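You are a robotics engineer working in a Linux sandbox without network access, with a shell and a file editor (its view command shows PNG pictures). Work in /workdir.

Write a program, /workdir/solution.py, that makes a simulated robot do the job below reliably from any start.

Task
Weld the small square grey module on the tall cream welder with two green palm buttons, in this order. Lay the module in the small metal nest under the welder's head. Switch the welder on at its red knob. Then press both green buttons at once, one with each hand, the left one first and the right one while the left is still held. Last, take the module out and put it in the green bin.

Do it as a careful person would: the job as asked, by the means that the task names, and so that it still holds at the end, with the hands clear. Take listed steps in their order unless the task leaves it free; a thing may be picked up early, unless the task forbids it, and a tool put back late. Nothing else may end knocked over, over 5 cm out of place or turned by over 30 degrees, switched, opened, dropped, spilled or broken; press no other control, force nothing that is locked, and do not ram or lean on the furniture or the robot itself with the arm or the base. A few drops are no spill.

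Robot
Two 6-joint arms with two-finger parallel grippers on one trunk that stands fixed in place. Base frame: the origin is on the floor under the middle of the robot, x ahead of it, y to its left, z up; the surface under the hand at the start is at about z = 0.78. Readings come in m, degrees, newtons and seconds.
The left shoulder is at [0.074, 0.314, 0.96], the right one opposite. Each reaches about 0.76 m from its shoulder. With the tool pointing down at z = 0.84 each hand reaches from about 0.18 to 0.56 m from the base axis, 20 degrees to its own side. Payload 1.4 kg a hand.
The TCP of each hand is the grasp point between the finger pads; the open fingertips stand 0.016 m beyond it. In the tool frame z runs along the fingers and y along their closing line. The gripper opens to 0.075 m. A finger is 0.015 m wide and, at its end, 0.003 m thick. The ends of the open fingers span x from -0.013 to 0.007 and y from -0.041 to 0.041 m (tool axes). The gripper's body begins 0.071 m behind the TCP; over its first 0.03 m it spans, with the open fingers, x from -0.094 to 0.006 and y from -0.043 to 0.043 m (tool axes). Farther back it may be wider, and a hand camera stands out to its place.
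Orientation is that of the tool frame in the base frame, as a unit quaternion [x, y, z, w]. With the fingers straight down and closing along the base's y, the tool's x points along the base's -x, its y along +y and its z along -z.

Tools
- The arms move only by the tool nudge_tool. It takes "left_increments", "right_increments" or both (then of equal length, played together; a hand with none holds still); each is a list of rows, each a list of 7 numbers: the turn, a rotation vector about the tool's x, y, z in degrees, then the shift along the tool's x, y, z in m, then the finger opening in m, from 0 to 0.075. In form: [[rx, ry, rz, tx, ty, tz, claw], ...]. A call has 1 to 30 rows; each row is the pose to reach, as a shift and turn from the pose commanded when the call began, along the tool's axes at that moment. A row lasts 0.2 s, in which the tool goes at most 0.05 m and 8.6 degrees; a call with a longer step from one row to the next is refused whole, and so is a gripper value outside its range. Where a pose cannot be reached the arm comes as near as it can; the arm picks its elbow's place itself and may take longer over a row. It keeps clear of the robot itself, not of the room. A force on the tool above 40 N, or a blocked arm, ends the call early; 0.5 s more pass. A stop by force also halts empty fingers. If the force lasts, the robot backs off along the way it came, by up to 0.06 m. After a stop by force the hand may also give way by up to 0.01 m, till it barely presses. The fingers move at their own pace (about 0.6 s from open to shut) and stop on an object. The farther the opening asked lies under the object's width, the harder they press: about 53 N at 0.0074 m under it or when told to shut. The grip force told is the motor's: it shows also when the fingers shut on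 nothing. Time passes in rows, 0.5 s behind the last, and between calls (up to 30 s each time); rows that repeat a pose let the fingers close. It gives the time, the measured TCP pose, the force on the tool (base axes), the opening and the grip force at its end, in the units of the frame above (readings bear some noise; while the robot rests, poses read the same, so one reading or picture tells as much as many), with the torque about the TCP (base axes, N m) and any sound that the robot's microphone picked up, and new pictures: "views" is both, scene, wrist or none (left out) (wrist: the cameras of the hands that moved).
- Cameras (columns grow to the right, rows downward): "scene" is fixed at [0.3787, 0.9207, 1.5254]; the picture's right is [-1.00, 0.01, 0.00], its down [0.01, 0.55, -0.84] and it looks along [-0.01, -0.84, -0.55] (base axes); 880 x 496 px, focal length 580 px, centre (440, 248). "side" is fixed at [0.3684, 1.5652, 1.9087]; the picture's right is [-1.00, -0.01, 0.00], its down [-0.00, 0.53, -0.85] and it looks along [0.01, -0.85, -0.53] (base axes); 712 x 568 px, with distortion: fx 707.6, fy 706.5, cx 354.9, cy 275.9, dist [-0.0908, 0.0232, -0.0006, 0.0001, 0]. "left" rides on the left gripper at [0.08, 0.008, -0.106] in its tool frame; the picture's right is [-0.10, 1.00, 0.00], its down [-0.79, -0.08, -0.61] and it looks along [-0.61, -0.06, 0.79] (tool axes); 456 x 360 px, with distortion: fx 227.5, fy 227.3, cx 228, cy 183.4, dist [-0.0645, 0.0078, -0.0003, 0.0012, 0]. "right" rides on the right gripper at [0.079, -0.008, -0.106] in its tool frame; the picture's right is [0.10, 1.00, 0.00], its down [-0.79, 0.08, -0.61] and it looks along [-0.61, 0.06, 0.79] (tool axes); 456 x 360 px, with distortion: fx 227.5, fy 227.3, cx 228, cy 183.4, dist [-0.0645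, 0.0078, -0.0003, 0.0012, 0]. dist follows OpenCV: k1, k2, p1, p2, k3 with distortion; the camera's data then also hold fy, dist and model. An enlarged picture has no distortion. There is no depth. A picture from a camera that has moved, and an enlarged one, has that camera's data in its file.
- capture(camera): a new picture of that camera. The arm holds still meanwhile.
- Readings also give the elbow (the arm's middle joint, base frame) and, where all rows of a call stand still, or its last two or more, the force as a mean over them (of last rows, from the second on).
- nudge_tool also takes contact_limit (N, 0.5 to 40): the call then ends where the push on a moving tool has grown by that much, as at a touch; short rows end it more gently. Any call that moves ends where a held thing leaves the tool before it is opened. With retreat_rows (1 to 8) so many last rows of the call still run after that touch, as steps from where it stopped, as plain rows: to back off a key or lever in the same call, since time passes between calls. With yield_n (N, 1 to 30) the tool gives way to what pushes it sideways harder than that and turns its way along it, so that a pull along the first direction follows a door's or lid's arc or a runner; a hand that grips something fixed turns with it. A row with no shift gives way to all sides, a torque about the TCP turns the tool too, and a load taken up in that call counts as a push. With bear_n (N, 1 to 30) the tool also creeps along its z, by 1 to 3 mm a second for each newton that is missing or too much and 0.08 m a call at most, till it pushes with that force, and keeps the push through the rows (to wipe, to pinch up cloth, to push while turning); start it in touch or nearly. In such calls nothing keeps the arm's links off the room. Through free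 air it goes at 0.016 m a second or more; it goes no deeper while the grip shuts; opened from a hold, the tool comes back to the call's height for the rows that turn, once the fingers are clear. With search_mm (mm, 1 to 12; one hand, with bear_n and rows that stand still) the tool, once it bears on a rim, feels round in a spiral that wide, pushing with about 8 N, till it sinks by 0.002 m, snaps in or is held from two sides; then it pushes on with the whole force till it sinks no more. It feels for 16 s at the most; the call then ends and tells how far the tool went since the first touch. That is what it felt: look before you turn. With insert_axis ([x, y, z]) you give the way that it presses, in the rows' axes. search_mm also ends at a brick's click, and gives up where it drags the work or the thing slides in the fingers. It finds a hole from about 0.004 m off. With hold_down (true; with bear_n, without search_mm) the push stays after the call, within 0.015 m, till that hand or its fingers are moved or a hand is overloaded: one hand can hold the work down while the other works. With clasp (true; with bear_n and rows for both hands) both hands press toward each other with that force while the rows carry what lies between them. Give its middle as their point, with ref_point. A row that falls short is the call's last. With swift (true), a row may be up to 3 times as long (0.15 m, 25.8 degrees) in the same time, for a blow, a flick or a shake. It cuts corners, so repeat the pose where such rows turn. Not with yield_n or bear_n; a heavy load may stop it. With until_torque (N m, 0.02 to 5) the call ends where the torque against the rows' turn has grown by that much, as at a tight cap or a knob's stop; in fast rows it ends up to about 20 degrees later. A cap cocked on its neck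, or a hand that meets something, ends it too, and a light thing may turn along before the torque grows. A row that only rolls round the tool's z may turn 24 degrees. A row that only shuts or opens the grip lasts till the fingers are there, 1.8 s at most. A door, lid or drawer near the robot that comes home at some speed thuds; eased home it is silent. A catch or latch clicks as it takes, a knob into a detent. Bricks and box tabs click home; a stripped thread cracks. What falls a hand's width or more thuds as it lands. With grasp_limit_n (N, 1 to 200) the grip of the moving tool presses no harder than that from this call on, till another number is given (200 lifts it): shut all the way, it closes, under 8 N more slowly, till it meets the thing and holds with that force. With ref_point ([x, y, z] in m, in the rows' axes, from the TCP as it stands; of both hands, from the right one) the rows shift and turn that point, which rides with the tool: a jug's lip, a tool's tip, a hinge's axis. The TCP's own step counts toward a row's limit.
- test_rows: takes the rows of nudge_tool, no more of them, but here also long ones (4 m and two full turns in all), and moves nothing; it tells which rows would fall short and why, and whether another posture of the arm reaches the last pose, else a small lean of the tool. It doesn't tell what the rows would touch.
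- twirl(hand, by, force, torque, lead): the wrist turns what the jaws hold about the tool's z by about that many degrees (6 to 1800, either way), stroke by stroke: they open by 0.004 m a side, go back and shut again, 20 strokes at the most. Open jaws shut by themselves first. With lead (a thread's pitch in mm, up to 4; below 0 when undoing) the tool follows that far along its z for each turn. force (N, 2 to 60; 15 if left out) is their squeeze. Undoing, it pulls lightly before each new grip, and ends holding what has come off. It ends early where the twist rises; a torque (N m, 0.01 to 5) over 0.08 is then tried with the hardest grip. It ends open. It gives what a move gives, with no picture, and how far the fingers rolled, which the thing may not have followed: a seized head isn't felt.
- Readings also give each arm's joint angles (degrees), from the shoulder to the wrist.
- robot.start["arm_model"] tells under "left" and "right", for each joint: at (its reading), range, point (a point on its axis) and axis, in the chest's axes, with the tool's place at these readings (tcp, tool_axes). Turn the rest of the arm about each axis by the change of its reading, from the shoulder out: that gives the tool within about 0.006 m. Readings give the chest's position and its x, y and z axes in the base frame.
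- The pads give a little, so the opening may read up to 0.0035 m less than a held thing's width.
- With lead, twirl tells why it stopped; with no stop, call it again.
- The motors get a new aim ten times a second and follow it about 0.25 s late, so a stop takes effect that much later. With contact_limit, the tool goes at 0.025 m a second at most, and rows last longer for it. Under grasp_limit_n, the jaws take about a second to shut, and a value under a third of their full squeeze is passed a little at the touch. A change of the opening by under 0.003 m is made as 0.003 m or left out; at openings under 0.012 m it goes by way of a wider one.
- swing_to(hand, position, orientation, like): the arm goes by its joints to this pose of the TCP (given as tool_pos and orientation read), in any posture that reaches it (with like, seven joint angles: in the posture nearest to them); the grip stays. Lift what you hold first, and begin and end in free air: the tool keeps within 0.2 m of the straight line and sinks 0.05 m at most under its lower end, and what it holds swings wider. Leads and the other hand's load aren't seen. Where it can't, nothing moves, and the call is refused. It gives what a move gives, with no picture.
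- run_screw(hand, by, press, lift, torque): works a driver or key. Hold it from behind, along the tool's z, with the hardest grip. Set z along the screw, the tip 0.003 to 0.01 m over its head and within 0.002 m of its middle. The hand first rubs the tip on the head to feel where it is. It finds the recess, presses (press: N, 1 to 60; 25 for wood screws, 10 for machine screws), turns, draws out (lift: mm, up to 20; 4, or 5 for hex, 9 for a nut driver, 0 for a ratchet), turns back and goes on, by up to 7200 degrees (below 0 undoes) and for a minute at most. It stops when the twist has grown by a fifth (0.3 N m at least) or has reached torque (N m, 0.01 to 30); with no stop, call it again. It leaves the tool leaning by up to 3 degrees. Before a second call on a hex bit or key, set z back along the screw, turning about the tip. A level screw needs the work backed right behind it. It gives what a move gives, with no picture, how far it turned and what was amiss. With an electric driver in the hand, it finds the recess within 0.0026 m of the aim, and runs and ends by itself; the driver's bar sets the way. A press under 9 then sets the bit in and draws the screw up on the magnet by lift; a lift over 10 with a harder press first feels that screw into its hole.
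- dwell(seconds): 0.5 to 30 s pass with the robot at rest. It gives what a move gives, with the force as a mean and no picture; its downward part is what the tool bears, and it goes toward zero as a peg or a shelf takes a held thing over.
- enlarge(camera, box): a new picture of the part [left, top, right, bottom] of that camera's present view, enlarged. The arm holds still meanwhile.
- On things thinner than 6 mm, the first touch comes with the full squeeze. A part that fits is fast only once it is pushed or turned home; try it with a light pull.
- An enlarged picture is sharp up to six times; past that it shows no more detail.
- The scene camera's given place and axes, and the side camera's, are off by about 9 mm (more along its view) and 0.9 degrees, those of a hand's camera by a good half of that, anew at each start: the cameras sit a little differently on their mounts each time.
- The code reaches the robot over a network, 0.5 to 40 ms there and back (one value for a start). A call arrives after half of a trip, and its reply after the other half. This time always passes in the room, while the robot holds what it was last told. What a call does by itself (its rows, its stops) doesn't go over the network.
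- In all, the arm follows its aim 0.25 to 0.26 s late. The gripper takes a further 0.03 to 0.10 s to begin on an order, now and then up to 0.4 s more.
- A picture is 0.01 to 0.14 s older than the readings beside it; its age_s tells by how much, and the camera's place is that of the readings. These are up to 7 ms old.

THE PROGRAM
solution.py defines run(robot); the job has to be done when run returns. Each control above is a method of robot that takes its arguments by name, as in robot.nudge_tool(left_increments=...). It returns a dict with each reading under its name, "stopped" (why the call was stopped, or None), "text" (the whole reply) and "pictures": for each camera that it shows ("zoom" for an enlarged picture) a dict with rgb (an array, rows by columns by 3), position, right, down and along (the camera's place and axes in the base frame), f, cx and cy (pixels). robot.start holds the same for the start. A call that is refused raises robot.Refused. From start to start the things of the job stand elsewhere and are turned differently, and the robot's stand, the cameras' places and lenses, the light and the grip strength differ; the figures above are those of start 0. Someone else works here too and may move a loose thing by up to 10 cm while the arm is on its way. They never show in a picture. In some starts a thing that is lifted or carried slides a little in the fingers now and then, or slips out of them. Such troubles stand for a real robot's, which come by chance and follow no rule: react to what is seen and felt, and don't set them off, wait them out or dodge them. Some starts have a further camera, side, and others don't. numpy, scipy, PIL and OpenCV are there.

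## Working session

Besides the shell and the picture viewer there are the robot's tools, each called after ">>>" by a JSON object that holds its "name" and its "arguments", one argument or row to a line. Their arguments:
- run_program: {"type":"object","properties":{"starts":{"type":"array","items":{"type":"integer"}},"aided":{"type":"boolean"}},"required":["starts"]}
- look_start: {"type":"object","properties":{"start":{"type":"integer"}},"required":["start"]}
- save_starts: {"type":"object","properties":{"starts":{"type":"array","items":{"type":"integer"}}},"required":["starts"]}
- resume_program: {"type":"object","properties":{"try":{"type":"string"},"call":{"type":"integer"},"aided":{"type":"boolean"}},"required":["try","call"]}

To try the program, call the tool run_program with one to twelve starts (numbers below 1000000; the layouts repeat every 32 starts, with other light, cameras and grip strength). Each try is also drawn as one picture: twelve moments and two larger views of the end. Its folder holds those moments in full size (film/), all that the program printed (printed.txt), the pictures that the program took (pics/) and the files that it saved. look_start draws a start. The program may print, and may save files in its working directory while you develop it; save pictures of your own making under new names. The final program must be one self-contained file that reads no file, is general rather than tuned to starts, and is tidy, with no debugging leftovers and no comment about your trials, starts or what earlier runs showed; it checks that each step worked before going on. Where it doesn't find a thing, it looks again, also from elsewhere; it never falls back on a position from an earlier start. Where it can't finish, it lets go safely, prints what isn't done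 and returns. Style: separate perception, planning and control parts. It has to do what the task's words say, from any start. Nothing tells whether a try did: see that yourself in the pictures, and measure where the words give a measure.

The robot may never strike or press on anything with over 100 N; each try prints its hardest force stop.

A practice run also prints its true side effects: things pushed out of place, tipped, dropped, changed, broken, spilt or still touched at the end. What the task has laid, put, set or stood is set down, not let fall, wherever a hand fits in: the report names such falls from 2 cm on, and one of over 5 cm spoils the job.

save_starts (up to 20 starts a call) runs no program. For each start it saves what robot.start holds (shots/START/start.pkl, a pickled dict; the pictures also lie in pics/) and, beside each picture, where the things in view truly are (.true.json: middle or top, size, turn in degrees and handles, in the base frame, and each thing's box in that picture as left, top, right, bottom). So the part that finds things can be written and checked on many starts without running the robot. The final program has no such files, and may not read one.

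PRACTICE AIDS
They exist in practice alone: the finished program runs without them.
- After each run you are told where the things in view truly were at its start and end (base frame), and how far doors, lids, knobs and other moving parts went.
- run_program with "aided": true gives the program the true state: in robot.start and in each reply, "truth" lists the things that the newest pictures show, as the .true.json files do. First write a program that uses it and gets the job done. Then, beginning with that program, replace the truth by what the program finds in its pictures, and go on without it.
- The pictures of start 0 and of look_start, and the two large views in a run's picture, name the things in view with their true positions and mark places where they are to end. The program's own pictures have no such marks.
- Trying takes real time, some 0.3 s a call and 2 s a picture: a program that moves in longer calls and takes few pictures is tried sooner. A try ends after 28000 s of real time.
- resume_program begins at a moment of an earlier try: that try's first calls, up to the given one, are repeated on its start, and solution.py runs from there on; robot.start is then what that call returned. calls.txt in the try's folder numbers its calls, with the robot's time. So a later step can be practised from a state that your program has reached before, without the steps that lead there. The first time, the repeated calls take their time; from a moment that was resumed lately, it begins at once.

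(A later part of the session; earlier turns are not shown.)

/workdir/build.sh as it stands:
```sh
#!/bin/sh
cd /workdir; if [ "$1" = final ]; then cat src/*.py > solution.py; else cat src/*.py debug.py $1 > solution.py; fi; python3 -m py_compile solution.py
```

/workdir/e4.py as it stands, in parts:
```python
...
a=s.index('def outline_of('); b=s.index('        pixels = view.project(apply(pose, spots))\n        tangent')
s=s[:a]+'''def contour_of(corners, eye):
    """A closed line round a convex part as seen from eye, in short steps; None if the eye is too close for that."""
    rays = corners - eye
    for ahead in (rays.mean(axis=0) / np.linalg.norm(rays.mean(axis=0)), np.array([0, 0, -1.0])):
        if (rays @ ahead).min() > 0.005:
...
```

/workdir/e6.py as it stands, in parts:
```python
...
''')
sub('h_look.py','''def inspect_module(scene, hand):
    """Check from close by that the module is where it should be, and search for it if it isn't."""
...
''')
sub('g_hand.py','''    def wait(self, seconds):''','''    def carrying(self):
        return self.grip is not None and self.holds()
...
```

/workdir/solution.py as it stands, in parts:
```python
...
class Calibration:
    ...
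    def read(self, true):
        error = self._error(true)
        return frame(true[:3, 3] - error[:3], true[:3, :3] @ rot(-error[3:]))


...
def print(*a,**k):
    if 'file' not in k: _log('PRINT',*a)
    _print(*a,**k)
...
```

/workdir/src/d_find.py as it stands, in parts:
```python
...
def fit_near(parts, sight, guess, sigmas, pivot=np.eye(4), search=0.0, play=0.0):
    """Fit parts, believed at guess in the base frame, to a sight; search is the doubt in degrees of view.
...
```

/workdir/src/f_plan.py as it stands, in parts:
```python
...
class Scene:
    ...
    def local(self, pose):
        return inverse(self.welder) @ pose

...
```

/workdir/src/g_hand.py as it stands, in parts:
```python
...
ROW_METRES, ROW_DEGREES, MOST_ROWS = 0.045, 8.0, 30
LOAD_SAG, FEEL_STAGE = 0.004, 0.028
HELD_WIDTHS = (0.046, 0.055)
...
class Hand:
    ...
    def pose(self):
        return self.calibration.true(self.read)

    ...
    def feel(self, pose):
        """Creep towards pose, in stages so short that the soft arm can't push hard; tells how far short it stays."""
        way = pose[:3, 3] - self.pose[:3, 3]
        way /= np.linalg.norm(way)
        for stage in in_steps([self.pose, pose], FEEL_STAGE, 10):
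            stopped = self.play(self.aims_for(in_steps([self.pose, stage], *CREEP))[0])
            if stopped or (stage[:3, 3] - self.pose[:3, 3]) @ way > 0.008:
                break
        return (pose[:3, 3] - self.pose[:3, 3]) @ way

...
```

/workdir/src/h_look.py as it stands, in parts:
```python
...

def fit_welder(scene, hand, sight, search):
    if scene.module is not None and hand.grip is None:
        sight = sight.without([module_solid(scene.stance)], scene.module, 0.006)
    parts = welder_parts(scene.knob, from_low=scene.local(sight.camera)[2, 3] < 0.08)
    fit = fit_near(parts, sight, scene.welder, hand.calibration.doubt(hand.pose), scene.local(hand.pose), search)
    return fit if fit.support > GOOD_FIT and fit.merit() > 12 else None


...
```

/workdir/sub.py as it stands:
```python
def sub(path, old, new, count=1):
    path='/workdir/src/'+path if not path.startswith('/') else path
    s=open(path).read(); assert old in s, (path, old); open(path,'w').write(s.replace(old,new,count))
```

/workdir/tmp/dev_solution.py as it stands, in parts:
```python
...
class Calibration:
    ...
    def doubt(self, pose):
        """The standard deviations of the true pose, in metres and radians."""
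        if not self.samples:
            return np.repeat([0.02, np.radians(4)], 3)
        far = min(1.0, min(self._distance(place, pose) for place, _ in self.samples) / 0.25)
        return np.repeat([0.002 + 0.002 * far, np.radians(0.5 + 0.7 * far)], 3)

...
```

```bash
cd /workdir; cat > /tmp/e.py <<'E'
import sys; sys.path.insert(0,'/workdir')
from sub import sub
sub('g_hand.py','''if stopped or (stage[:3, 3] - self.pose[:3, 3]) @ way > 0.008:''','''if stopped or (stage[:3, 3] - self.pose[:3, 3]) @ way > FEEL_LAG:''')
sub('g_hand.py','''LOAD_SAG, FEEL_STAGE = 0.004, 0.028''','''LOAD_SAG, FEEL_STAGE, FEEL_LAG = 0.004, 0.028, 0.013''')
sub('h_look.py','''def fit_welder(scene, hand, sight, search):
''','''def fit_welder(scene, hand, sight, search):
    """The welder's fit or None. The calibration is trusted unless the fit is much better without it."""
''')
sub('h_look.py','''    fit = fit_near(parts, sight, scene.welder, hand.calibration.doubt(hand.pose), scene.local(hand.pose), search)
''','''    doubt, pivot = hand.calibration.doubt(hand.pose), scene.local(hand.pose)
    fit = fit_near(parts, sight, scene.welder, doubt, pivot, search)
    if fit.support < 0.62:
        loose = fit_near(parts, sight, scene.welder, 3 * doubt, pivot, max(search, 6))
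        if loose.count >= 55 and loose.support > max(0.65, fit.support + 0.15):
            return loose
''')
E
python3 /tmp/e.py; cat src/a_geom.py src/f_plan.py
```

```text
import contextlib
import functools
import itertools
from dataclasses import dataclass

import cv2
import numpy as np
from scipy.ndimage import map_coordinates, maximum_filter
from scipy.spatial import ConvexHull
from scipy.spatial.transform import Rotation


# ---------------------------------------------------------------- geometry

def rot(vector):
    """Rotation matrix of a rotation vector in radians."""
    return cv2.Rodrigues(np.asarray(vector, float))[0]


def rotvec(matrix):
    return Rotation.from_matrix(matrix).as_rotvec()


def frame(position=(0, 0, 0), rotation=np.eye(3)):
    pose = np.eye(4)
    pose[:3, :3], pose[:3, 3] = rotation, position
    return pose


def upright(position, yaw):
    """A frame with z up, turned by yaw degrees."""
    return frame(position, rot([0, 0, np.radians(yaw)]))


def tool_frame(position, yaw, tilt, roll=0.0):
    """A tool pose whose fingers lean by tilt degrees from straight down towards the heading yaw."""
    return frame(position, Rotation.from_euler("ZYZ", [yaw, 180 - tilt, roll], degrees=True).as_matrix())


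def twist(six):
    """The pose made of a shift and a rotation vector."""
    return frame(six[:3], rot(six[3:]))


def untwist(pose):
    return np.r_[pose[:3, 3], rotvec(pose[:3, :3])]


def inverse(pose):
    return frame(-pose[:3, :3].T @ pose[:3, 3], pose[:3, :3].T)


def apply(pose, points):
    return np.asarray(points) @ pose[:3, :3].T + pose[:3, 3]


def shifted(pose, shift):
    return frame(pose[:3, 3] + shift, pose[:3, :3])


def gap_between(first, second):
    """How far apart two poses are: (metres, degrees)."""
    step = untwist(inverse(first) @ second)
    return np.linalg.norm(step[:3]), np.degrees(np.linalg.norm(step[3:]))


def in_steps(corners, metres, degrees):
    """The poses after the first on straight lines through corners, at most so far apart."""
    poses = []
    for first, second in zip(corners, corners[1:]):
        count = max(1, int(np.ceil(max(np.divide(gap_between(first, second), (metres, degrees))))))
        step = untwist(inverse(first) @ second)
        poses += [first @ twist(step * (k + 1) / count) for k in range(count)]
    return poses


def yaw_of(pose):
    return np.degrees(np.arctan2(-pose[0, 1], pose[1, 1]))


def wrap(angle, period=360.0):
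    return (angle + period / 2) % period - period / 2


def box(xs, ys, zs):
    return np.array(list(itertools.product(xs, ys, zs)), float)


def lathe(centre, profile, axis=2, sides=24):
    """Corners of a solid of revolution; profile lists (radius, height along the axis)."""
    angle = np.arange(sides) * 2 * np.pi / sides
    rings = [np.c_[r * np.cos(angle), r * np.sin(angle), np.full(sides, h)] for r, h in profile]
    return np.roll(np.vstack(rings), axis - 2, axis=1) + centre


def slab(half_x, half_y, radius, zs):
    """Corners of a box with rounded upright edges."""
    angle = np.radians([0, 30, 60, 90])
    arc = np.c_[half_x - radius + radius * np.cos(angle), half_y - radius + radius * np.sin(angle)]
    return np.array([[sx * x, sy * y, z] for sx in (1, -1) for sy in (1, -1) for x, y in arc for z in zs])


def planes_of(corners):
    return np.unique(ConvexHull(corners).equations.round(9), axis=0)


# ---------------------------------------------------------------- planning: room, routes and grips

ARM_RADIUS = 0.05
AMPLE_ROOM, LEAST_ROOM = 0.02, 0.003
AMPLE_SLACK = np.radians(12)
RELEASE_OPENING = 0.064
TIP_GAP, NEST_TIP_GAP, EDGE_TIP_GAP = 0.005, 0.0075, 0.032
NEST_TILT, NEST_SETBACKS = 66.5, (0.017, 0.022, 0.027)
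FREE_TILTS = (25.0, 31.0, 36.0, 40.0, 44.0, 49.0, 52.0)
EDGE_TILTS = (-20.0, -5.0, 10.0, 25.0, 40.0, 52.0, NEST_TILT)
RELEASE_COSTS = {0: 0.0, 30: 0.2, 45: 0.5, 62: 0.8, ON_EDGE: 4.0, FACE_DOWN: 10.0}
STAGE_X, PORCH_X = -0.133, -0.115
BIN_DOUBT = 0.15
REGRASP_COST, FAILURE_COST = 0.3, 0.4
KNOB_OPENING, KNOB_HOVER = 0.04, 0.06
BUTTON_HOVER = 0.03


def skin(solids, spacing=0.01):
    """Points that cover the surfaces of convex solids."""
    points = []
    for corners in solids:
        for triangle in corners[ConvexHull(corners).simplices]:
            count = int(np.ptp(triangle, axis=0).max() / (0.6 * spacing)) + 1
            mixes = [(a, b, count - a - b) for a in range(count + 1) for b in range(count + 1 - a)]
            points.append(np.array(mixes) @ triangle / count)
    points = np.vstack(points)
    return np.vstack([*solids, points[np.unique(np.rint(points / spacing), axis=0, return_index=True)[1]]])


@functools.cache
def hand_skin(width):
    return skin([*gripper_solids(width), *camera_solids()])


def box_distance(points, pose, boxes, resting):
    """How far points are from boxes at pose. Resting points may come down onto a box as near as they like."""
    local = apply(inverse(pose), points).astype(np.float32)
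    nearest = np.full(points.shape[:-1], np.inf, np.float32)
    for low, high in np.sort(np.float32(boxes), axis=2).transpose(0, 2, 1):
        gaps = np.maximum(np.maximum(low - local, local - high), 0)
        squares = np.einsum("...i,...i->...", gaps, gaps)
        nearest = np.minimum(nearest, np.where(resting & (local[..., 2] > high[2] - 0.001), np.inf, squares))
    return np.sqrt(nearest)


class Scene:
    """What is known about the workplace."""

    def __init__(self, hands, welder):
        self.hands, self.welder = hands, welder
        self.module = self.bin = self.edge = None
        self.knob, self.stance = 0.0, FACE_UP
        self.fallen = self.ever_fallen = False
        self.failures = []
        self.clutter = np.zeros(grid(*TABLE_PATCH, 0, CELL).shape[:2], bool)

    def local(self, pose):
        return inverse(self.welder) @ pose

    def nearer_hand(self, place):
        """The hand on this place's side of the welder; the left one looks after what is in front of it."""
        return self.hands["left" if apply(inverse(self.welder), place)[1] > -0.12 else "right"]

    def note_table(self, edge, seen, odd):
        if self.edge is None:
            self.edge = edge
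        cells = grid(*TABLE_PATCH, 0, CELL)
        self.clutter = np.where(seen, odd, self.clutter) & (cells[..., 0] > self.table_box()[0][0] + 0.02)
        if self.bin is not None:
            self.clutter &= np.any(np.abs(apply(inverse(self.local(self.bin)), cells)[..., :2]) > BIN_HALF, axis=-1)

    def table_box(self):
        front = TABLE_PATCH[0][0] if self.edge is None else self.edge
        return (front, 1.0), (-2.0, 2.0), (-0.2, -NEST_HEIGHT)

    def clutter_distance(self, points):
        """Clutter is only judged by colour, so it is shunned but never rules a move out."""
        local = apply(inverse(self.welder), points)
        cells = (local[..., :2] - [TABLE_PATCH[0][0], TABLE_PATCH[1][0]]) / CELL
        flat = cv2.distanceTransform((~self.clutter).astype(np.uint8), cv2.DIST_L2, 3) * CELL
        beside = map_coordinates(flat, np.moveaxis(cells, -1, 0), order=0, mode="nearest")
        return np.maximum(np.hypot(beside, np.maximum(local[..., 2] + NEST_HEIGHT - CLUTTER_TOP, 0)), LEAST_ROOM)

    def room(self, hand, poses, width, grip=None, working=False):
        """For each pose of a hand its distance from all else, and the slack of its joints.

        grip is that of a carried module. A working hand may have its fingertips at a surface or round the module.
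        """
        poses = np.asarray(poses)
        slack, balls = hand.arm.posture([hand.calibration.read(pose) for pose in poses])
        distance, reached = np.zeros(len(poses)), slack > -1
        shape = hand_skin(round(width, 3))
        if grip is not None:
            shape = np.vstack([shape, apply(inverse(grip), skin([module_solid(self.stance)]))])
        placed = shape @ poses[:, :3, :3].transpose(0, 2, 1) + poses[:, None, :3, 3]
        points = np.concatenate([placed, balls], axis=1)[reached]
        resting = np.r_[shape[:, 2] > -0.025, np.zeros(balls.shape[1], bool)] & working
        radii = np.r_[np.zeros(len(shape)), np.full(balls.shape[1], ARM_RADIUS)]
        things = [*self.things(), (self.welder, [self.table_box()])]
        things += [(other.pose, HAND_BOXES) for other in self.hands.values() if other is not hand and not working]
        if not working and grip is None:
            things.append((self.module, [module_box(self.stance)]))
        gaps = [box_distance(points, pose, boxes, resting) for pose, boxes in things if pose is not None]
        distance[reached] = (np.minimum(np.min(gaps, axis=0), self.clutter_distance(points)) - radii).min(axis=1)
        return distance, slack

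    def cost(self, hand, ways, width, grip=None, working=True):
        """Rates ways, each a few poses that a hand passes: 0 with room and reach to spare, inf if impossible."""
        distance, slack = (values.reshape(len(ways), -1).min(axis=1)
                           for values in self.room(hand, np.concatenate(ways), width, grip, working))
        cost = 4 * np.maximum(1 - distance / AMPLE_ROOM, 0) ** 2 + np.maximum(1 - slack / AMPLE_SLACK, 0) ** 2
        return np.where((distance >= LEAST_ROOM) & (slack >= 0), cost, np.inf)

    def from_bin(self, points):
        """How far points are from the ground that the bin stands on, seen from above."""
        if self.bin is None:
            return np.full(len(points), np.inf)
        return np.linalg.norm(np.maximum(np.abs(apply(inverse(self.bin), points)[:, :2]) - BIN_HALF, 0), axis=1)

    def exposure(self, hand, corners):
        """How far a hand goes low beside the bin, which may have been moved, or carries the module over the welder."""
        points = np.array(in_steps([hand.pose, *corners], 0.01, 90))[:, :3, 3]
        exposed = (self.from_bin(points) < BIN_DOUBT) & (points[:, 2] < TABLE_Z + BIN_TOP + 0.03)
        if hand.grip is not None:
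            local = apply(inverse(self.welder), points)
            exposed |= (local[:, 0] > PORCH_X) & (np.abs(local[:, 1]) < BASE_BOX[1][1] + MODULE_HALF)
        return np.linalg.norm(np.diff(points[:, :2], axis=0), axis=1) @ exposed[1:]

    def route(self, hand, goal):
        """Corners of a free way to goal, as little exposed, as low and as direct as there is room for.

        The way should keep as much room as there is at its ends, and gain some if there is hardly any.
        """
        ends = [self.local(hand.pose), self.local(goal)]
        width = hand.opening if hand.grip is None else 2 * MODULE_HALF
        at_ends = self.room(hand, [hand.pose, goal], width, hand.grip)[0]
        fronts = (np.inf, STAGE_X - 0.01) if hand.grip is not None else (np.inf, -0.16, -0.26)
        routes = [[goal]]
        for rise, front in itertools.product((0, 0.02, 0.05, 0.09, 0.15), fronts):
            height = max(end[2, 3] for end in ends) + rise
            over = [frame([min(end[0, 3], front), end[1, 3], height], end[:3, :3]) for end in ends]
            routes.append([self.welder @ over[0], self.welder @ over[1], goal])
        best = (-np.inf, None)
        for corners in sorted(routes, key=lambda corners: self.exposure(hand, corners) // 0.03):
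            poses = np.array(in_steps([hand.pose, *corners], 0.015, 6.0))
            distance, slack = self.room(hand, poses, width, hand.grip)
            from_ends = np.linalg.norm(poses[:, None, :3, 3] - [hand.pose[:3, 3], goal[:3, 3]], axis=-1)
            wanted = np.clip((at_ends + 0.2 * from_ends).min(axis=1), 0, np.clip(at_ends.min(), 0.01, AMPLE_ROOM))
            spare = (distance - wanted).min() + 0.002
            if slack.min() > -1 and spare >= 0:
                return corners
            if slack.min() > -1 and spare > best[0] and np.all(distance[wanted > 0.004] > 0):
                best = (spare, corners)
        return best[1]

    def heading(self, hand, place):
        """The yaw in which a hand's arm points at a place."""
        way = place - hand.arm.points[0]
        return np.degrees(np.arctan2(way[1], way[0]))

    def things(self):
        """The welder and, once it has been found, the bin, each as its pose and the boxes that it takes up."""
        return [(self.welder, welder_boxes())] + ([] if self.bin is None else [(self.bin, bin_boxes())])

    def solids(self):
        """The welder and the bin as convex solids in the base frame."""
        return [apply(pose, box(*sides)) for pose, boxes in self.things() for sides in boxes]

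    def viewpoints(self, hand, place, distance):
        """Different poses from which a hand's camera has a place in the clear ahead of the fingertips, best first."""
        yaw = 0.5 * self.heading(hand, place)
        choices = list(itertools.product((1.0, 1.4, 2.0), (5, 18, 30, 42), (0, -20, 20, -40, 40)))
        poses = [tool_frame(place, yaw + turn, tilt) @ frame((0, 0, -distance * far)) for far, tilt, turn in choices]
        costs = np.abs(np.subtract(choices, (1, 28, 0))) @ [0.6, 0.01, 0.005]
        costs += self.cost(hand, [[pose] for pose in poses], hand.opening, working=False)
        marks = place + box((-MODULE_HALF, 0, MODULE_HALF), (-MODULE_HALF, MODULE_HALF), (0.005, MODULE_TOP))
        planes = [planes_of(solid) for solid in self.solids()]
        costs += [3 * hidden_by((pose @ hand.mount)[:3, 3], marks, planes).mean() for pose in poses]
        chosen = []
        for index in np.argsort(costs):
            if np.isfinite(costs[index]) and all(gap_between(poses[index], other)[0] > 0.07 for other in chosen):
                chosen.append(poses[index])
        return chosen

    def approach(self, spot, grip):
        """The poses by which a hand comes down to the module at spot, the last one being the grip."""
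        pose = spot @ grip
        if self.on_welder(spot):
            lifted = shifted(pose, [0, 0, 0.016])
            back = max(self.local(spot)[0, 3] - PORCH_X, 0.05)
            return [shifted(lifted, -back * spot[:3, 0]), lifted, pose]
        height = BIN_TOP + 0.018 if self.in_bin(spot) else 0.036
        return [shifted(pose, [0, 0, height * part]) for part in (1, 0)]

    def laid(self, pose):
        """The module's pose if it rests on whatever is under this pose; near a step, on the nearer of its levels."""
        x, y, z = self.local(pose)[:3, 3]
        levels = [max((zs[1] for xs, ys, zs in (BASE_BOX, NEST_BOX)
                       if xs[0] - margin < x < xs[1] + margin and abs(y) < ys[1] + margin), default=-NEST_HEIGHT)
                  for margin in (-0.008, 0.008)]
        flat = upright(apply(self.welder, [x, y, min(levels, key=lambda level: abs(level - z))]), yaw_of(pose))
        return shifted(flat, [0, 0, BIN_FLOOR_Z * self.in_bin(flat)])

    def could_lie(self, pose, stance):
        """Whether the module can rest at pose: held up by something, and not within the welder or a wall of the bin."""
        core = apply(self.laid(pose), skin([0.6 * module_solid(stance) + [0, 0, 0.008]], 0.005))
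        free = all(box_distance(core, place, boxes, False).min() > 0 for place, boxes in self.things())
        on_table = self.local(pose)[0, 3] > self.table_box()[0][0]
        return free and on_table and gap_between(pose, self.laid(pose))[0] < 0.012

    def on_welder(self, spot):
        return apply(self.local(spot), module_solid(self.stance))[:, 2].min() + NEST_HEIGHT > BASE_HEIGHT / 2

    def in_bin(self, spot):
        if self.bin is None:
            return False
        inside = (inverse(self.bin) @ spot)[:3, 3]
        return bool(np.all(np.abs(inside[:2]) < BIN_FLOOR) and inside[2] < BIN_TOP / 2)

    def in_nest(self, spot, tolerance):
        local = self.local(spot)
        square = self.stance == FACE_UP and abs(wrap(yaw_of(local), 90)) < 6
        return bool(square and np.all(np.abs(local[:3, 3]) < (tolerance, tolerance, 0.01)))


def grip_at(tilt, setback, gap):
    """The tool's pose in the module's frame, with the fingertips just clear of what the module lies on."""
    lean = np.radians(tilt)
    return tool_frame([-setback, 0, 0.016 * np.cos(lean) + 0.006 * np.sin(lean) + gap], 0, tilt)


NEST_GRIPS = [grip_at(NEST_TILT, setback, NEST_TIP_GAP) for setback in NEST_SETBACKS]
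FREE_GRIPS = [grip_at(tilt, 0.008 * np.sin(np.radians(tilt)), TIP_GAP) for tilt in FREE_TILTS]
EDGE_GRIPS = [grip_at(tilt, 0.008 * np.sin(np.radians(tilt)), EDGE_TIP_GAP) for tilt in EDGE_TILTS]


def quarter_turns(spot, within=80):
    """The module's frame as seen from each of its sides, if that way is within so many degrees of straight ahead."""
    turns = [spot @ upright((0, 0, 0), 90 * quarter) for quarter in range(4)]
    return [turn for turn in turns if abs(yaw_of(turn)) <= within]


def bin_spots(scene):
    """Places for the module on the bin's floor."""
    places = itertools.product(np.arange(-0.045, 0.046, 0.009), (0, -0.012, 0.012, -0.024, 0.024), (BIN_FLOOR_Z,))
    yaws = wrap(yaw_of(scene.bin) + np.arange(0, 180, 15), 180)
    return [upright(apply(scene.bin, place), yaw) for place in places for yaw in yaws if abs(yaw) < 50]


def stage_spots(scene, yaws=(0, -15, 15)):
    """Places on the table in front of the welder where the module can be set down to change grip or hand."""
    return [scene.welder @ upright((STAGE_X, y, -NEST_HEIGHT), yaw)
            for y in np.arange(-0.24, 0.25, 0.04) for yaw in yaws]


def crowding_costs(scene, spots):
    """The module is better set down well away from the bin."""
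    return 4 * np.maximum(1 - scene.from_bin(np.array(spots)[:, :3, 3]) / BIN_DOUBT, 0) ** 2


@dataclass
class Transfer:
    """One pick and place of the module; source and target are its frames as the hand sees them."""
    hand: object
    grip: np.ndarray
    source: np.ndarray
    target: np.ndarray
    cost: float
    end_stance: int

    def kind(self):
        return self.hand.side, round(tilt_of(self.grip))


def taking_costs(scene, hand, grip, spots):
    """Of two hands that can both take the module, the one that needn't reach across is preferred."""
    across = 0.002 * np.abs([scene.heading(hand, spot[:3, 3]) for spot in spots])
    return across + scene.cost(hand, [scene.approach(spot, grip) for spot in spots], WIDE_OPEN)


def putting_costs(scene, hand, grip, spots):
    return scene.cost(hand, [scene.approach(spot, grip) for spot in spots], RELEASE_OPENING, grip)


def carrying_costs(spot, others):
    return np.array([REGRASP_COST + 2 * gap_between(spot, other)[0] for other in others])


def best_transfer(scene, hand, grip, targets, costs):
    """The cheapest transfer with this hand and grip, given what it costs to end at each of the targets."""
    sources = quarter_turns(scene.module)
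    taking = taking_costs(scene, hand, grip, sources)
    costs = costs + carrying_costs(scene.module, targets) + grip_cost(grip)
    cost = taking.min() + costs.min()
    return Transfer(hand, grip, sources[np.argmin(taking)], targets[np.argmin(costs)], cost, scene.stance)


def cheapest(scene, transfers):
    """The best of the transfers, counting against each how often its like has just failed; None if none can be made."""
    return min((transfer for transfer in transfers if np.isfinite(transfer.cost)), default=None,
               key=lambda transfer: transfer.cost + FAILURE_COST * scene.failures.count(transfer.kind()))


def tilt_of(pose):
    return np.degrees(np.arccos(-pose[2, 2]))


def grip_cost(grip):
    """Upright grips are preferred, as they keep the camera off the table, and those near the module's middle."""
    return 0.7 * (1 + grip[2, 2]) + 200 * max(-grip[0, 3] - NEST_SETBACKS[0], 0)


def plan_transfer(scene, targets, grips):
    """The next transfer that takes the module to one of the targets, straight or by way of the table."""
    stages, transfers = stage_spots(scene), []
    onward = np.full(len(stages), np.inf)
    for hand, grip in itertools.product(scene.hands.values(), grips):
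        putting = putting_costs(scene, hand, grip, targets)
        if np.isfinite(putting.min()):
            transfers.append(best_transfer(scene, hand, grip, targets, putting))
            rest = 1.5 * carrying_costs(targets[np.argmin(putting)], stages) + putting.min() + grip_cost(grip)
            onward = np.minimum(onward, taking_costs(scene, hand, grip, stages) + rest)
    onward += crowding_costs(scene, stages)
    first_grips = NEST_GRIPS if scene.on_welder(scene.module) else FREE_GRIPS
    for hand, grip in itertools.product(scene.hands.values(), first_grips):
        transfers.append(best_transfer(scene, hand, grip, stages, putting_costs(scene, hand, grip, stages) + onward))
    return cheapest(scene, transfers)


def plan_righting(scene):
    """The next transfer that brings an overturned module nearer to lying face up, by tipping the hand that holds it.

    It is let go on the table, either flat, or on edge, or leaning so far that it sinks back onto its bottom.
    """
    flat = scene.on_welder(scene.module)
    if scene.stance == ON_EDGE:
        sources = [(scene.module, ON_EDGE), (scene.module @ upright((0, 0, 0), 180), -ON_EDGE)]
        grips = EDGE_GRIPS[-1:] if flat else EDGE_GRIPS[:-1]
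    else:
        sources = [(source, -FACE_DOWN) for source in quarter_turns(scene.module)]
        grips = NEST_GRIPS[1:2] + ([] if flat else FREE_GRIPS[::2])
    spots, transfers = stage_spots(scene, range(-140, 141, 20)), []
    for hand, grip, (source, angle) in itertools.product(scene.hands.values(), grips, sources):
        taking = taking_costs(scene, hand, grip, [source])[0]
        for release, penalty in RELEASE_COSTS.items():
            change = tipped(np.copysign(release, angle)) @ inverse(tipped(angle))
            if np.isfinite(taking) and release <= scene.stance and tilt_of(change @ grip) < NEST_TILT + 1:
                targets = [spot @ change for spot in spots]
                costs = putting_costs(scene, hand, grip, targets) + carrying_costs(source, spots)
                costs += taking + penalty + crowding_costs(scene, spots)
                stance = FACE_UP if release < TOPPLING_ANGLE else release
                transfers.append(Transfer(hand, grip, source, targets[np.argmin(costs)], costs.min(), stance))
    return cheapest(scene, transfers)


def plan_putting(scene, hand, spots, costs=0.0):
    """Those of the spots where a hand can set down the module that it holds, best first."""
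    costs = costs + putting_costs(scene, hand, hand.grip, spots) + carrying_costs(hand.pose, spots)
    return [spots[index] for index in np.argsort(costs) if np.isfinite(costs[index])]


def plan_parking(scene, hand):
    spots = stage_spots(scene)
    return plan_putting(scene, hand, spots, crowding_costs(scene, spots))


def plan_turn(scene):
    """The hand that reaches the knob best, and its pose with the fingers round the knob's bar."""
    start, end = (scene.welder @ tool_frame(KNOB, 0, 90, roll) for roll in (0, KNOB_ON))
    poses = [pose @ frame((0, 0, -back)) for pose in (start, end) for back in (0, KNOB_HOVER)]
    return max(scene.hands.values(), key=lambda hand: scene.room(hand, poses, KNOB_OPENING)[1].min()), start


def plan_press(scene, hand):
    """The pose in which a hand's shut fingertips touch the top of its button, or None."""
    top = apply(scene.welder, BUTTONS[hand.side])
    choices = list(itertools.product(range(20, 81, 6), (0, -12, 12, -24, 24)))
    poses = [tool_frame(top, scene.heading(hand, top) + turn, tilt) @ frame(-FINGERTIP) for tilt, turn in choices]
    costs = scene.cost(hand, [[shifted(pose, [0, 0, BUTTON_HOVER]), pose] for pose in poses], 0.0)
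    costs += np.abs(choices) @ [0.006, 0.002]
    return poses[np.argmin(costs)] if np.isfinite(costs.min()) else None
```

```bash
cd /workdir; ./build.sh final; cp -r src old/src_036; cat > lint.py <<'E'
import ast,re
s=open('solution.py').read(); t=ast.parse(s)
names=[]
for n in ast.walk(t):
    if isinstance(n,(ast.FunctionDef,ast.ClassDef)): names.append(n.name)
for n in t.body:
    if isinstance(n,ast.Assign):
        for x in ast.walk(n.targets[0]):
            if isinstance(x,ast.Name): names.append(x.id)
    if isinstance(n,(ast.Import,ast.ImportFrom)): names+=[a.asname or a.name for a in n.names]
print('unused',[n for n in names if len(re.findall(r'\b'+n+r'\b',s))<2])
print('long',[i+1 for i,l in enumerate(s.split('\n')) if len(l)>120], 'lines',s.count('\n'))
print('suspect',re.findall(r'.*(?:truth|open\(|pickle|imwrite|TODO|start \d).*',s))
E
python3 lint.py; python3 -m pyflakes solution.py
```

```text
unused []
long [] lines 1982
suspect []
python3.13: No module named pyflakes
```

>>> {"name": "run_program", "arguments": {
  "starts": [100,101,102,103,104,105,106,107,108,109]
}}

```text
start 100: the program ran to its end; ended at 323 s after 213 calls; force stops 0; side effects: none; picture: runs/036_start100/film.png
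truly, at the start (base frame, m): switch module middle [0.661, 0.187, 0.79], turned 49.0 degrees; ultrasonic welder nest top [0.69, 0.0, 0.825], turned -90.0 degrees; ultrasonic welder power switch middle [0.639, 0.0, 1.07], turned to -0.0 degrees (shut 0.0, open 90.0); ultrasonic welder left palm button middle [0.64, 0.115, 0.822], slid to -0.0 (shut 0.0, open 0.004); ultrasonic welder right palm button middle [0.64, -0.115, 0.822], slid to -0.0 (shut 0.0, open 0.004); parts bin middle [0.581, -0.275, 0.81], turned -105.0 degrees; insulating tape middle [0.655, 0.36, 0.789], turned 0.0 degrees; ultrasonic welder tool middle [0.69, 0.0, 0.91], slid to -0.0 (shut 0.0, open 0.012); ultrasonic welder ram middle [0.69, 0.0, 1.008], slid to -0.0 (shut 0.0, open 0.06)
truly, at the end (base frame, m): switch module middle [0.586, -0.25, 0.794], turned 91.0 degrees; ultrasonic welder nest top [0.69, 0.0, 0.825], turned -90.0 degrees; ultrasonic welder power switch middle [0.639, 0.0, 1.07], turned to 90.0 degrees (shut 0.0, open 90.0); ultrasonic welder left palm button middle [0.64, 0.115, 0.822], slid to -0.0 (shut 0.0, open 0.004); ultrasonic welder right palm button middle [0.64, -0.115, 0.822], slid to -0.0 (shut 0.0, open 0.004); parts bin middle [0.581, -0.275, 0.81], turned -105.0 degrees; insulating tape middle [0.655, 0.36, 0.789], turned 0.0 degrees
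truly, parts that move: ultrasonic welder power switch turns from 0 (shut) to 90 (open) degrees: -0 at the start, -0 to 90 on the way, 90 at the end; ultrasonic welder left palm button slides from 0 (shut) to 4 (open) mm: -0 at the start, -0 to 4 on the way, -0 at the end; ultrasonic welder right palm button slides from 0 (shut) to 4 (open) mm: -0 at the start, -0 to 4 on the way, -0 at the end; ultrasonic welder tool slides from 0 (shut) to 12 (open) mm: -0 at the start, -0 to -0 on the way, -0 at the end; ultrasonic welder ram slides from 0 (shut) to 60 (open) mm: -0 at the start, -0 to -0 on the way, -0 at the end
Trying again: the fingers met something on their way down.
Done: lay the module in the nest.
Done: switch the welder on.
Done: press both green buttons.
Done: put the module in the green bin.

start 101: the program ran to its end; ended at 260 s after 169 calls; force stops 0; side effects: none; picture: runs/036_start101/film.png
truly, at the start (base frame, m): switch module middle [0.49, 0.116, 0.79], turned -80.0 degrees; ultrasonic welder nest top [0.64, 0.0, 0.825], turned -90.0 degrees; ultrasonic welder power switch middle [0.589, 0.0, 1.07], turned to -0.0 degrees (shut 0.0, open 90.0); ultrasonic welder left palm button middle [0.59, 0.115, 0.822], slid to -0.0 (shut 0.0, open 0.004); ultrasonic welder right palm button middle [0.59, -0.115, 0.822], slid to -0.0 (shut 0.0, open 0.004); parts bin middle [0.548, -0.345, 0.81], turned 73.0 degrees; insulating tape middle [0.54, 0.297, 0.789], turned 0.0 degrees; ultrasonic welder tool middle [0.64, 0.0, 0.91], slid to -0.0 (shut 0.0, open 0.012); ultrasonic welder ram middle [0.64, 0.0, 1.008], slid to -0.0 (shut 0.0, open 0.06)
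truly, at the end (base frame, m): switch module middle [0.553, -0.319, 0.794], turned -92.0 degrees; ultrasonic welder nest top [0.64, 0.0, 0.825], turned -90.0 degrees; ultrasonic welder power switch middle [0.589, 0.0, 1.07], turned to 90.0 degrees (shut 0.0, open 90.0); ultrasonic welder left palm button middle [0.59, 0.115, 0.822], slid to -0.0 (shut 0.0, open 0.004); ultrasonic welder right palm button middle [0.59, -0.115, 0.822], slid to -0.0 (shut 0.0, open 0.004); parts bin middle [0.548, -0.345, 0.81], turned 73.0 degrees; insulating tape middle [0.54, 0.297, 0.789], turned 0.0 degrees
truly, parts that move: ultrasonic welder power switch turns from 0 (shut) to 90 (open) degrees: -0 at the start, -0 to 90 on the way, 90 at the end; ultrasonic welder left palm button slides from 0 (shut) to 4 (open) mm: -0 at the start, -0 to 4 on the way, -0 at the end; ultrasonic welder right palm button slides from 0 (shut) to 4 (open) mm: -0 at the start, -0 to 4 on the way, -0 at the end; ultrasonic welder tool slides from 0 (shut) to 12 (open) mm: -0 at the start, -0 to 6.8 on the way, -0 at the end; ultrasonic welder ram slides from 0 (shut) to 60 (open) mm: -0 at the start, -0 to 60 on the way, -0 at the end
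Done: lay the module in the nest.
Done: switch the welder on.
Done: press both green buttons.
Done: put the module in the green bin.

start 102: the program ran to its end; ended at 265 s after 170 calls; force stops 0; side effects: none; picture: runs/036_start102/film.png
truly, at the start (base frame, m): switch module middle [0.535, 0.188, 0.79], turned 62.0 degrees; ultrasonic welder nest top [0.69, 0.1, 0.825], turned -90.0 degrees; ultrasonic welder power switch middle [0.639, 0.1, 1.07], turned to -0.0 degrees (shut 0.0, open 90.0); ultrasonic welder left palm button middle [0.64, 0.215, 0.822], slid to -0.0 (shut 0.0, open 0.004); ultrasonic welder right palm button middle [0.64, -0.015, 0.822], slid to -0.0 (shut 0.0, open 0.004); parts bin middle [0.589, -0.207, 0.81], turned 17.0 degrees; insulating tape middle [0.59, 0.373, 0.789], turned 0.0 degrees; ultrasonic welder tool middle [0.69, 0.1, 0.91], slid to -0.0 (shut 0.0, open 0.012); ultrasonic welder ram middle [0.69, 0.1, 1.008], slid to -0.0 (shut 0.0, open 0.06); cross screwdriver middle [0.65, -0.63, 0.795], turned 15.0 degrees
truly, at the end (base frame, m): switch module middle [0.618, -0.217, 0.794], turned 47.0 degrees; ultrasonic welder nest top [0.69, 0.1, 0.825], turned -90.0 degrees; ultrasonic welder power switch middle [0.639, 0.1, 1.07], turned to 90.0 degrees (shut 0.0, open 90.0); ultrasonic welder left palm button middle [0.64, 0.215, 0.822], slid to -0.0 (shut 0.0, open 0.004); ultrasonic welder right palm button middle [0.64, -0.015, 0.822], slid to -0.0 (shut 0.0, open 0.004); parts bin middle [0.589, -0.207, 0.81], turned 17.0 degrees; insulating tape middle [0.59, 0.373, 0.789], turned 0.0 degrees
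truly, parts that move: ultrasonic welder power switch turns from 0 (shut) to 90 (open) degrees: -0 at the start, -0 to 90 on the way, 90 at the end; ultrasonic welder left palm button slides from 0 (shut) to 4 (open) mm: -0 at the start, -0 to 4 on the way, -0 at the end; ultrasonic welder right palm button slides from 0 (shut) to 4 (open) mm: -0 at the start, -0 to 4 on the way, -0 at the end; ultrasonic welder tool slides from 0 (shut) to 12 (open) mm: -0 at the start, -0 to 6.8 on the way, -0 at the end; ultrasonic welder ram slides from 0 (shut) to 60 (open) mm: -0 at the start, -0 to 60 on the way, -0 at the end
Done: lay the module in the nest.
Done: switch the welder on.
Done: press both green buttons.
Done: put the module in the green bin.

start 103: the program ran to its end; ended at 253 s after 164 calls; force stops 0; side effects: none; picture: runs/036_start103/film.png
truly, at the start (base frame, m): switch module middle [0.564, 0.105, 0.79], turned 139.0 degrees; ultrasonic welder nest top [0.69, 0.1, 0.825], turned -90.0 degrees; ultrasonic welder power switch middle [0.639, 0.1, 1.07], turned to -0.0 degrees (shut 0.0, open 90.0); ultrasonic welder left palm button middle [0.64, 0.215, 0.822], slid to -0.0 (shut 0.0, open 0.004); ultrasonic welder right palm button middle [0.64, -0.015, 0.822], slid to -0.0 (shut 0.0, open 0.004); parts bin middle [0.604, -0.235, 0.81], turned 35.0 degrees; insulating tape middle [0.59, 0.32, 0.789], turned 0.0 degrees; ultrasonic welder tool middle [0.69, 0.1, 0.91], slid to -0.0 (shut 0.0, open 0.012); ultrasonic welder ram middle [0.69, 0.1, 1.008], slid to -0.0 (shut 0.0, open 0.06); cross screwdriver middle [0.65, -0.63, 0.795], turned 15.0 degrees
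truly, at the end (base frame, m): switch module middle [0.607, -0.231, 0.794], turned 139.0 degrees; ultrasonic welder nest top [0.69, 0.1, 0.825], turned -90.0 degrees; ultrasonic welder power switch middle [0.639, 0.1, 1.07], turned to 90.0 degrees (shut 0.0, open 90.0); ultrasonic welder left palm button middle [0.64, 0.215, 0.822], slid to -0.0 (shut 0.0, open 0.004); ultrasonic welder right palm button middle [0.64, -0.015, 0.822], slid to -0.0 (shut 0.0, open 0.004); parts bin middle [0.604, -0.235, 0.81], turned 35.0 degrees; insulating tape middle [0.59, 0.32, 0.789], turned 0.0 degrees
truly, parts that move: ultrasonic welder power switch turns from 0 (shut) to 90 (open) degrees: -0 at the start, -0 to 90 on the way, 90 at the end; ultrasonic welder left palm button slides from 0 (shut) to 4 (open) mm: -0 at the start, -0 to 4 on the way, -0 at the end; ultrasonic welder right palm button slides from 0 (shut) to 4 (open) mm: -0 at the start, -0 to 4 on the way, -0 at the end; ultrasonic welder tool slides from 0 (shut) to 12 (open) mm: -0 at the start, -0 to -0 on the way, -0 at the end; ultrasonic welder ram slides from 0 (shut) to 60 (open) mm: -0 at the start, -0 to 32.6 on the way, -0 at the end
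Done: lay the module in the nest.
Done: switch the welder on.
Done: press both green buttons.
Done: put the module in the green bin.

start 104: the program ran to its end; ended at 309 s after 212 calls; force stops 0; side effects: none; picture: runs/036_start104/film.png
truly, at the start (base frame, m): switch module middle [0.607, 0.337, 0.79], turned -166.0 degrees; ultrasonic welder nest top [0.64, 0.1, 0.825], turned -90.0 degrees; ultrasonic welder power switch middle [0.589, 0.1, 1.07], turned to -0.0 degrees (shut 0.0, open 90.0); ultrasonic welder left palm button middle [0.59, 0.215, 0.822], slid to -0.0 (shut 0.0, open 0.004); ultrasonic welder right palm button middle [0.59, -0.015, 0.822], slid to -0.0 (shut 0.0, open 0.004); parts bin middle [0.75, -0.2, 0.81], turned 0.0 degrees; cross screwdriver middle [0.6, -0.63, 0.795], turned 15.0 degrees; insulating tape middle [0.71, 0.46, 0.789], turned 0.0 degrees
truly, at the end (base frame, m): switch module middle [0.724, -0.201, 0.794], turned -180.0 degrees; ultrasonic welder nest top [0.64, 0.1, 0.825], turned -90.0 degrees; ultrasonic welder power switch middle [0.589, 0.1, 1.07], turned to 90.0 degrees (shut 0.0, open 90.0); ultrasonic welder left palm button middle [0.59, 0.215, 0.822], slid to -0.0 (shut 0.0, open 0.004); ultrasonic welder right palm button middle [0.59, -0.015, 0.822], slid to -0.0 (shut 0.0, open 0.004); parts bin middle [0.75, -0.2, 0.81], turned 0.0 degrees; cross screwdriver middle [0.6, -0.63, 0.795], turned 15.0 degrees
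truly, parts that move: ultrasonic welder power switch turns from 0 (shut) to 90 (open) degrees: -0 at the start, -0 to 90 on the way, 90 at the end; ultrasonic welder left palm button slides from 0 (shut) to 4 (open) mm: -0 at the start, -0 to 4 on the way, -0 at the end; ultrasonic welder right palm button slides from 0 (shut) to 4 (open) mm: -0 at the start, -0 to 4 on the way, -0 at the end; ultrasonic welder tool slides from 0 (shut) to 12 (open) mm: -0 at the start, -0 to -0 on the way, -0 at the end; ultrasonic welder ram slides from 0 (shut) to 60 (open) mm: -0 at the start, -0 to -0 on the way, -0 at the end; screw station power switch turns from 0 (shut) to 90 (open) degrees: -0 at the start, -0 to -0 on the way, -0 at the end
Done: lay the module in the nest.
Done: switch the welder on.
Done: press both green buttons.
Trying again: the module isn't where it was.
Done: put the module in the green bin.

start 105: the program ran to its end; ended at 304 s after 199 calls; force stops 0; side effects: none; picture: runs/036_start105/film.png
truly, at the start (base frame, m): switch module middle [0.671, 0.304, 0.79], turned 36.0 degrees; ultrasonic welder nest top [0.69, 0.05, 0.825], turned -90.0 degrees; ultrasonic welder power switch middle [0.639, 0.05, 1.07], turned to -0.0 degrees (shut 0.0, open 90.0); ultrasonic welder left palm button middle [0.64, 0.165, 0.822], slid to -0.0 (shut 0.0, open 0.004); ultrasonic welder right palm button middle [0.64, -0.065, 0.822], slid to -0.0 (shut 0.0, open 0.004); parts bin middle [0.689, -0.236, 0.81], turned 119.0 degrees; insulating tape middle [0.66, 0.41, 0.789], turned 0.0 degrees; ultrasonic welder tool middle [0.69, 0.05, 0.91], slid to -0.0 (shut 0.0, open 0.012); ultrasonic welder ram middle [0.69, 0.05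, 1.008], slid to -0.0 (shut 0.0, open 0.06)
truly, at the end (base frame, m): switch module middle [0.696, -0.211, 0.794], turned 29.0 degrees; ultrasonic welder nest top [0.69, 0.05, 0.825], turned -90.0 degrees; ultrasonic welder power switch middle [0.639, 0.05, 1.07], turned to 90.0 degrees (shut 0.0, open 90.0); ultrasonic welder left palm button middle [0.64, 0.165, 0.822], slid to -0.0 (shut 0.0, open 0.004); ultrasonic welder right palm button middle [0.64, -0.065, 0.822], slid to -0.0 (shut 0.0, open 0.004); parts bin middle [0.689, -0.236, 0.81], turned 119.0 degrees; insulating tape middle [0.66, 0.41, 0.789], turned 0.0 degrees
truly, parts that move: ultrasonic welder power switch turns from 0 (shut) to 90 (open) degrees: -0 at the start, -0 to 90 on the way, 90 at the end; ultrasonic welder left palm button slides from 0 (shut) to 4 (open) mm: -0 at the start, -0 to 4 on the way, -0 at the end; ultrasonic welder right palm button slides from 0 (shut) to 4 (open) mm: -0 at the start, -0 to 4 on the way, -0 at the end; ultrasonic welder tool slides from 0 (shut) to 12 (open) mm: -0 at the start, -0 to 4.4 on the way, -0 at the end; ultrasonic welder ram slides from 0 (shut) to 60 (open) mm: -0 at the start, -0 to 57.5 on the way, -0 at the end
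Done: lay the module in the nest.
Done: switch the welder on.
Done: press both green buttons.
Done: put the module in the green bin.

start 106: the program ran to its end; ended at 341 s after 224 calls; force stops 0; side effects: none; picture: runs/036_start106/film.png
truly, at the start (base frame, m): switch module middle [0.693, 0.307, 0.79], turned -179.0 degrees; ultrasonic welder nest top [0.69, 0.0, 0.825], turned -90.0 degrees; ultrasonic welder power switch middle [0.639, 0.0, 1.07], turned to -0.0 degrees (shut 0.0, open 90.0); ultrasonic welder left palm button middle [0.64, 0.115, 0.822], slid to -0.0 (shut 0.0, open 0.004); ultrasonic welder right palm button middle [0.64, -0.115, 0.822], slid to -0.0 (shut 0.0, open 0.004); parts bin middle [0.606, -0.244, 0.81], turned -37.0 degrees; insulating tape middle [0.59, 0.431, 0.789], turned 0.0 degrees; ultrasonic welder tool middle [0.69, 0.0, 0.91], slid to -0.0 (shut 0.0, open 0.012); ultrasonic welder ram middle [0.69, 0.0, 1.008], slid to -0.0 (shut 0.0, open 0.06)
truly, at the end (base frame, m): switch module middle [0.613, -0.289, 0.794], turned -135.0 degrees; ultrasonic welder nest top [0.69, 0.0, 0.825], turned -90.0 degrees; ultrasonic welder power switch middle [0.639, 0.0, 1.07], turned to 89.9 degrees (shut 0.0, open 90.0); ultrasonic welder left palm button middle [0.64, 0.115, 0.822], slid to -0.0 (shut 0.0, open 0.004); ultrasonic welder right palm button middle [0.64, -0.115, 0.822], slid to -0.0 (shut 0.0, open 0.004); parts bin middle [0.618, -0.307, 0.81], turned -44.0 degrees; insulating tape middle [0.59, 0.431, 0.789], turned 0.0 degrees
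truly, parts that move: ultrasonic welder power switch turns from 0 (shut) to 90 (open) degrees: -0 at the start, -0 to 90 on the way, 89.9 at the end; ultrasonic welder left palm button slides from 0 (shut) to 4 (open) mm: -0 at the start, -0 to 4 on the way, -0 at the end; ultrasonic welder right palm button slides from 0 (shut) to 4 (open) mm: -0 at the start, -0 to 4 on the way, -0 at the end; ultrasonic welder tool slides from 0 (shut) to 12 (open) mm: -0 at the start, -0 to 6.8 on the way, -0 at the end; ultrasonic welder ram slides from 0 (shut) to 60 (open) mm: -0 at the start, -0 to 60 on the way, -0 at the end
Done: lay the module in the nest.
Done: switch the welder on.
Done: press both green buttons.
Done: put the module in the green bin.

start 107: the program ran to its end; ended at 321 s after 216 calls; force stops 0; side effects: none; picture: runs/036_start107/film.png
truly, at the start (base frame, m): switch module middle [0.512, 0.144, 0.79], turned 52.0 degrees; ultrasonic welder nest top [0.64, 0.1, 0.825], turned -90.0 degrees; ultrasonic welder power switch middle [0.589, 0.1, 1.07], turned to -0.0 degrees (shut 0.0, open 90.0); ultrasonic welder left palm button middle [0.59, 0.215, 0.822], slid to -0.0 (shut 0.0, open 0.004); ultrasonic welder right palm button middle [0.59, -0.015, 0.822], slid to -0.0 (shut 0.0, open 0.004); parts bin middle [0.61, -0.287, 0.81], turned 25.0 degrees; insulating tape middle [0.54, 0.417, 0.789], turned 0.0 degrees; ultrasonic welder tool middle [0.64, 0.1, 0.91], slid to -0.0 (shut 0.0, open 0.012); ultrasonic welder ram middle [0.64, 0.1, 1.008], slid to -0.0 (shut 0.0, open 0.06); cross screwdriver middle [0.6, -0.63, 0.795], turned 15.0 degrees; screw station power switch middle [0.597, -0.685, 0.825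], turned to -0.0 degrees (shut 0.0, open 90.0)
truly, at the end (base frame, m): switch module middle [0.6, -0.292, 0.794], turned 40.0 degrees; ultrasonic welder nest top [0.64, 0.1, 0.825], turned -90.0 degrees; ultrasonic welder power switch middle [0.589, 0.1, 1.07], turned to 90.0 degrees (shut 0.0, open 90.0); ultrasonic welder left palm button middle [0.59, 0.215, 0.822], slid to -0.0 (shut 0.0, open 0.004); ultrasonic welder right palm button middle [0.59, -0.015, 0.822], slid to -0.0 (shut 0.0, open 0.004); parts bin middle [0.61, -0.287, 0.81], turned 25.0 degrees; insulating tape middle [0.54, 0.417, 0.789], turned 0.0 degrees; cross screwdriver middle [0.6, -0.63, 0.795], turned 15.0 degrees
truly, parts that move: ultrasonic welder power switch turns from 0 (shut) to 90 (open) degrees: -0 at the start, -0 to 90 on the way, 90 at the end; ultrasonic welder left palm button slides from 0 (shut) to 4 (open) mm: -0 at the start, -0 to 4 on the way, -0 at the end; ultrasonic welder right palm button slides from 0 (shut) to 4 (open) mm: -0 at the start, -0 to 4 on the way, -0 at the end; ultrasonic welder tool slides from 0 (shut) to 12 (open) mm: -0 at the start, -0 to -0 on the way, -0 at the end; ultrasonic welder ram slides from 0 (shut) to 60 (open) mm: -0 at the start, -0 to -0 on the way, -0 at the end; screw station power switch turns from 0 (shut) to 90 (open) degrees: -0 at the start, -0 to -0 on the way, -0 at the end
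Trying again: the module isn't where it was.
Done: lay the module in the nest.
Done: switch the welder on.
Done: press both green buttons.
Trying again: the module slipped out of the fingers.
Done: put the module in the green bin.

start 108: the program ran to its end; ended at 291 s after 191 calls; force stops 0; side effects: none; picture: runs/036_start108/film.png
truly, at the start (base frame, m): switch module middle [0.67, 0.217, 0.79], turned -4.0 degrees; ultrasonic welder nest top [0.69, 0.0, 0.825], turned -90.0 degrees; ultrasonic welder power switch middle [0.639, 0.0, 1.07], turned to -0.0 degrees (shut 0.0, open 90.0); ultrasonic welder left palm button middle [0.64, 0.115, 0.822], slid to -0.0 (shut 0.0, open 0.004); ultrasonic welder right palm button middle [0.64, -0.115, 0.822], slid to -0.0 (shut 0.0, open 0.004); parts bin middle [0.683, -0.312, 0.81], turned 161.0 degrees; insulating tape middle [0.713, 0.36, 0.789], turned 0.0 degrees; ultrasonic welder tool middle [0.69, 0.0, 0.91], slid to -0.0 (shut 0.0, open 0.012); ultrasonic welder ram middle [0.69, 0.0, 1.008], slid to -0.0 (shut 0.0, open 0.06)
truly, at the end (base frame, m): switch module middle [0.639, -0.297, 0.794], turned -20.0 degrees; ultrasonic welder nest top [0.69, 0.0, 0.825], turned -90.0 degrees; ultrasonic welder power switch middle [0.639, 0.0, 1.07], turned to 90.0 degrees (shut 0.0, open 90.0); ultrasonic welder left palm button middle [0.64, 0.115, 0.822], slid to -0.0 (shut 0.0, open 0.004); ultrasonic welder right palm button middle [0.64, -0.115, 0.822], slid to -0.0 (shut 0.0, open 0.004); parts bin middle [0.683, -0.312, 0.81], turned 161.0 degrees
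truly, parts that move: ultrasonic welder power switch turns from 0 (shut) to 90 (open) degrees: -0 at the start, -0 to 90 on the way, 90 at the end; ultrasonic welder left palm button slides from 0 (shut) to 4 (open) mm: -0 at the start, -0 to 4 on the way, -0 at the end; ultrasonic welder right palm button slides from 0 (shut) to 4 (open) mm: -0 at the start, -0 to 4 on the way, -0 at the end; ultrasonic welder tool slides from 0 (shut) to 12 (open) mm: -0 at the start, -0 to 6.8 on the way, -0 at the end; ultrasonic welder ram slides from 0 (shut) to 60 (open) mm: -0 at the start, -0 to 60 on the way, -0 at the end
Done: lay the module in the nest.
Done: switch the welder on.
Done: press both green buttons.
Done: put the module in the green bin.

start 109: the program ran to its end; ended at 277 s after 171 calls; force stops 0; side effects: none; picture: runs/036_start109/film.png
truly, at the start (base frame, m): switch module middle [0.484, 0.338, 0.79], turned -50.0 degrees; ultrasonic welder nest top [0.64, 0.05, 0.825], turned -90.0 degrees; ultrasonic welder power switch middle [0.589, 0.05, 1.07], turned to -0.0 degrees (shut 0.0, open 90.0); ultrasonic welder left palm button middle [0.59, 0.165, 0.822], slid to -0.0 (shut 0.0, open 0.004); ultrasonic welder right palm button middle [0.59, -0.065, 0.822], slid to -0.0 (shut 0.0, open 0.004); parts bin middle [0.618, -0.267, 0.81], turned -170.0 degrees; insulating tape middle [0.54, 0.473, 0.789], turned 0.0 degrees; ultrasonic welder tool middle [0.64, 0.05, 0.91], slid to -0.0 (shut 0.0, open 0.012); ultrasonic welder ram middle [0.64, 0.05, 1.008], slid to -0.0 (shut 0.0, open 0.06); cross screwdriver middle [0.6, -0.68, 0.795], turned 15.0 degrees
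truly, at the end (base frame, m): switch module middle [0.572, -0.274, 0.794], turned 11.0 degrees; ultrasonic welder nest top [0.64, 0.05, 0.825], turned -90.0 degrees; ultrasonic welder power switch middle [0.589, 0.05, 1.07], turned to 90.0 degrees (shut 0.0, open 90.0); ultrasonic welder left palm button middle [0.59, 0.165, 0.822], slid to -0.0 (shut 0.0, open 0.004); ultrasonic welder right palm button middle [0.59, -0.065, 0.822], slid to -0.0 (shut 0.0, open 0.004); parts bin middle [0.618, -0.267, 0.81], turned -170.0 degrees; insulating tape middle [0.54, 0.473, 0.789], turned 0.0 degrees
truly, parts that move: ultrasonic welder power switch turns from 0 (shut) to 90 (open) degrees: -0 at the start, -0 to 90 on the way, 90 at the end; ultrasonic welder left palm button slides from 0 (shut) to 4 (open) mm: -0 at the start, -0 to 4 on the way, -0 at the end; ultrasonic welder right palm button slides from 0 (shut) to 4 (open) mm: -0 at the start, -0 to 4 on the way, -0 at the end; ultrasonic welder tool slides from 0 (shut) to 12 (open) mm: -0 at the start, -0 to 6.8 on the way, -0 at the end; ultrasonic welder ram slides from 0 (shut) to 60 (open) mm: -0 at the start, -0 to 60 on the way, -0 at the end
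Done: lay the module in the nest.
Done: switch the welder on.
Done: press both green buttons.
Done: put the module in the green bin.
```

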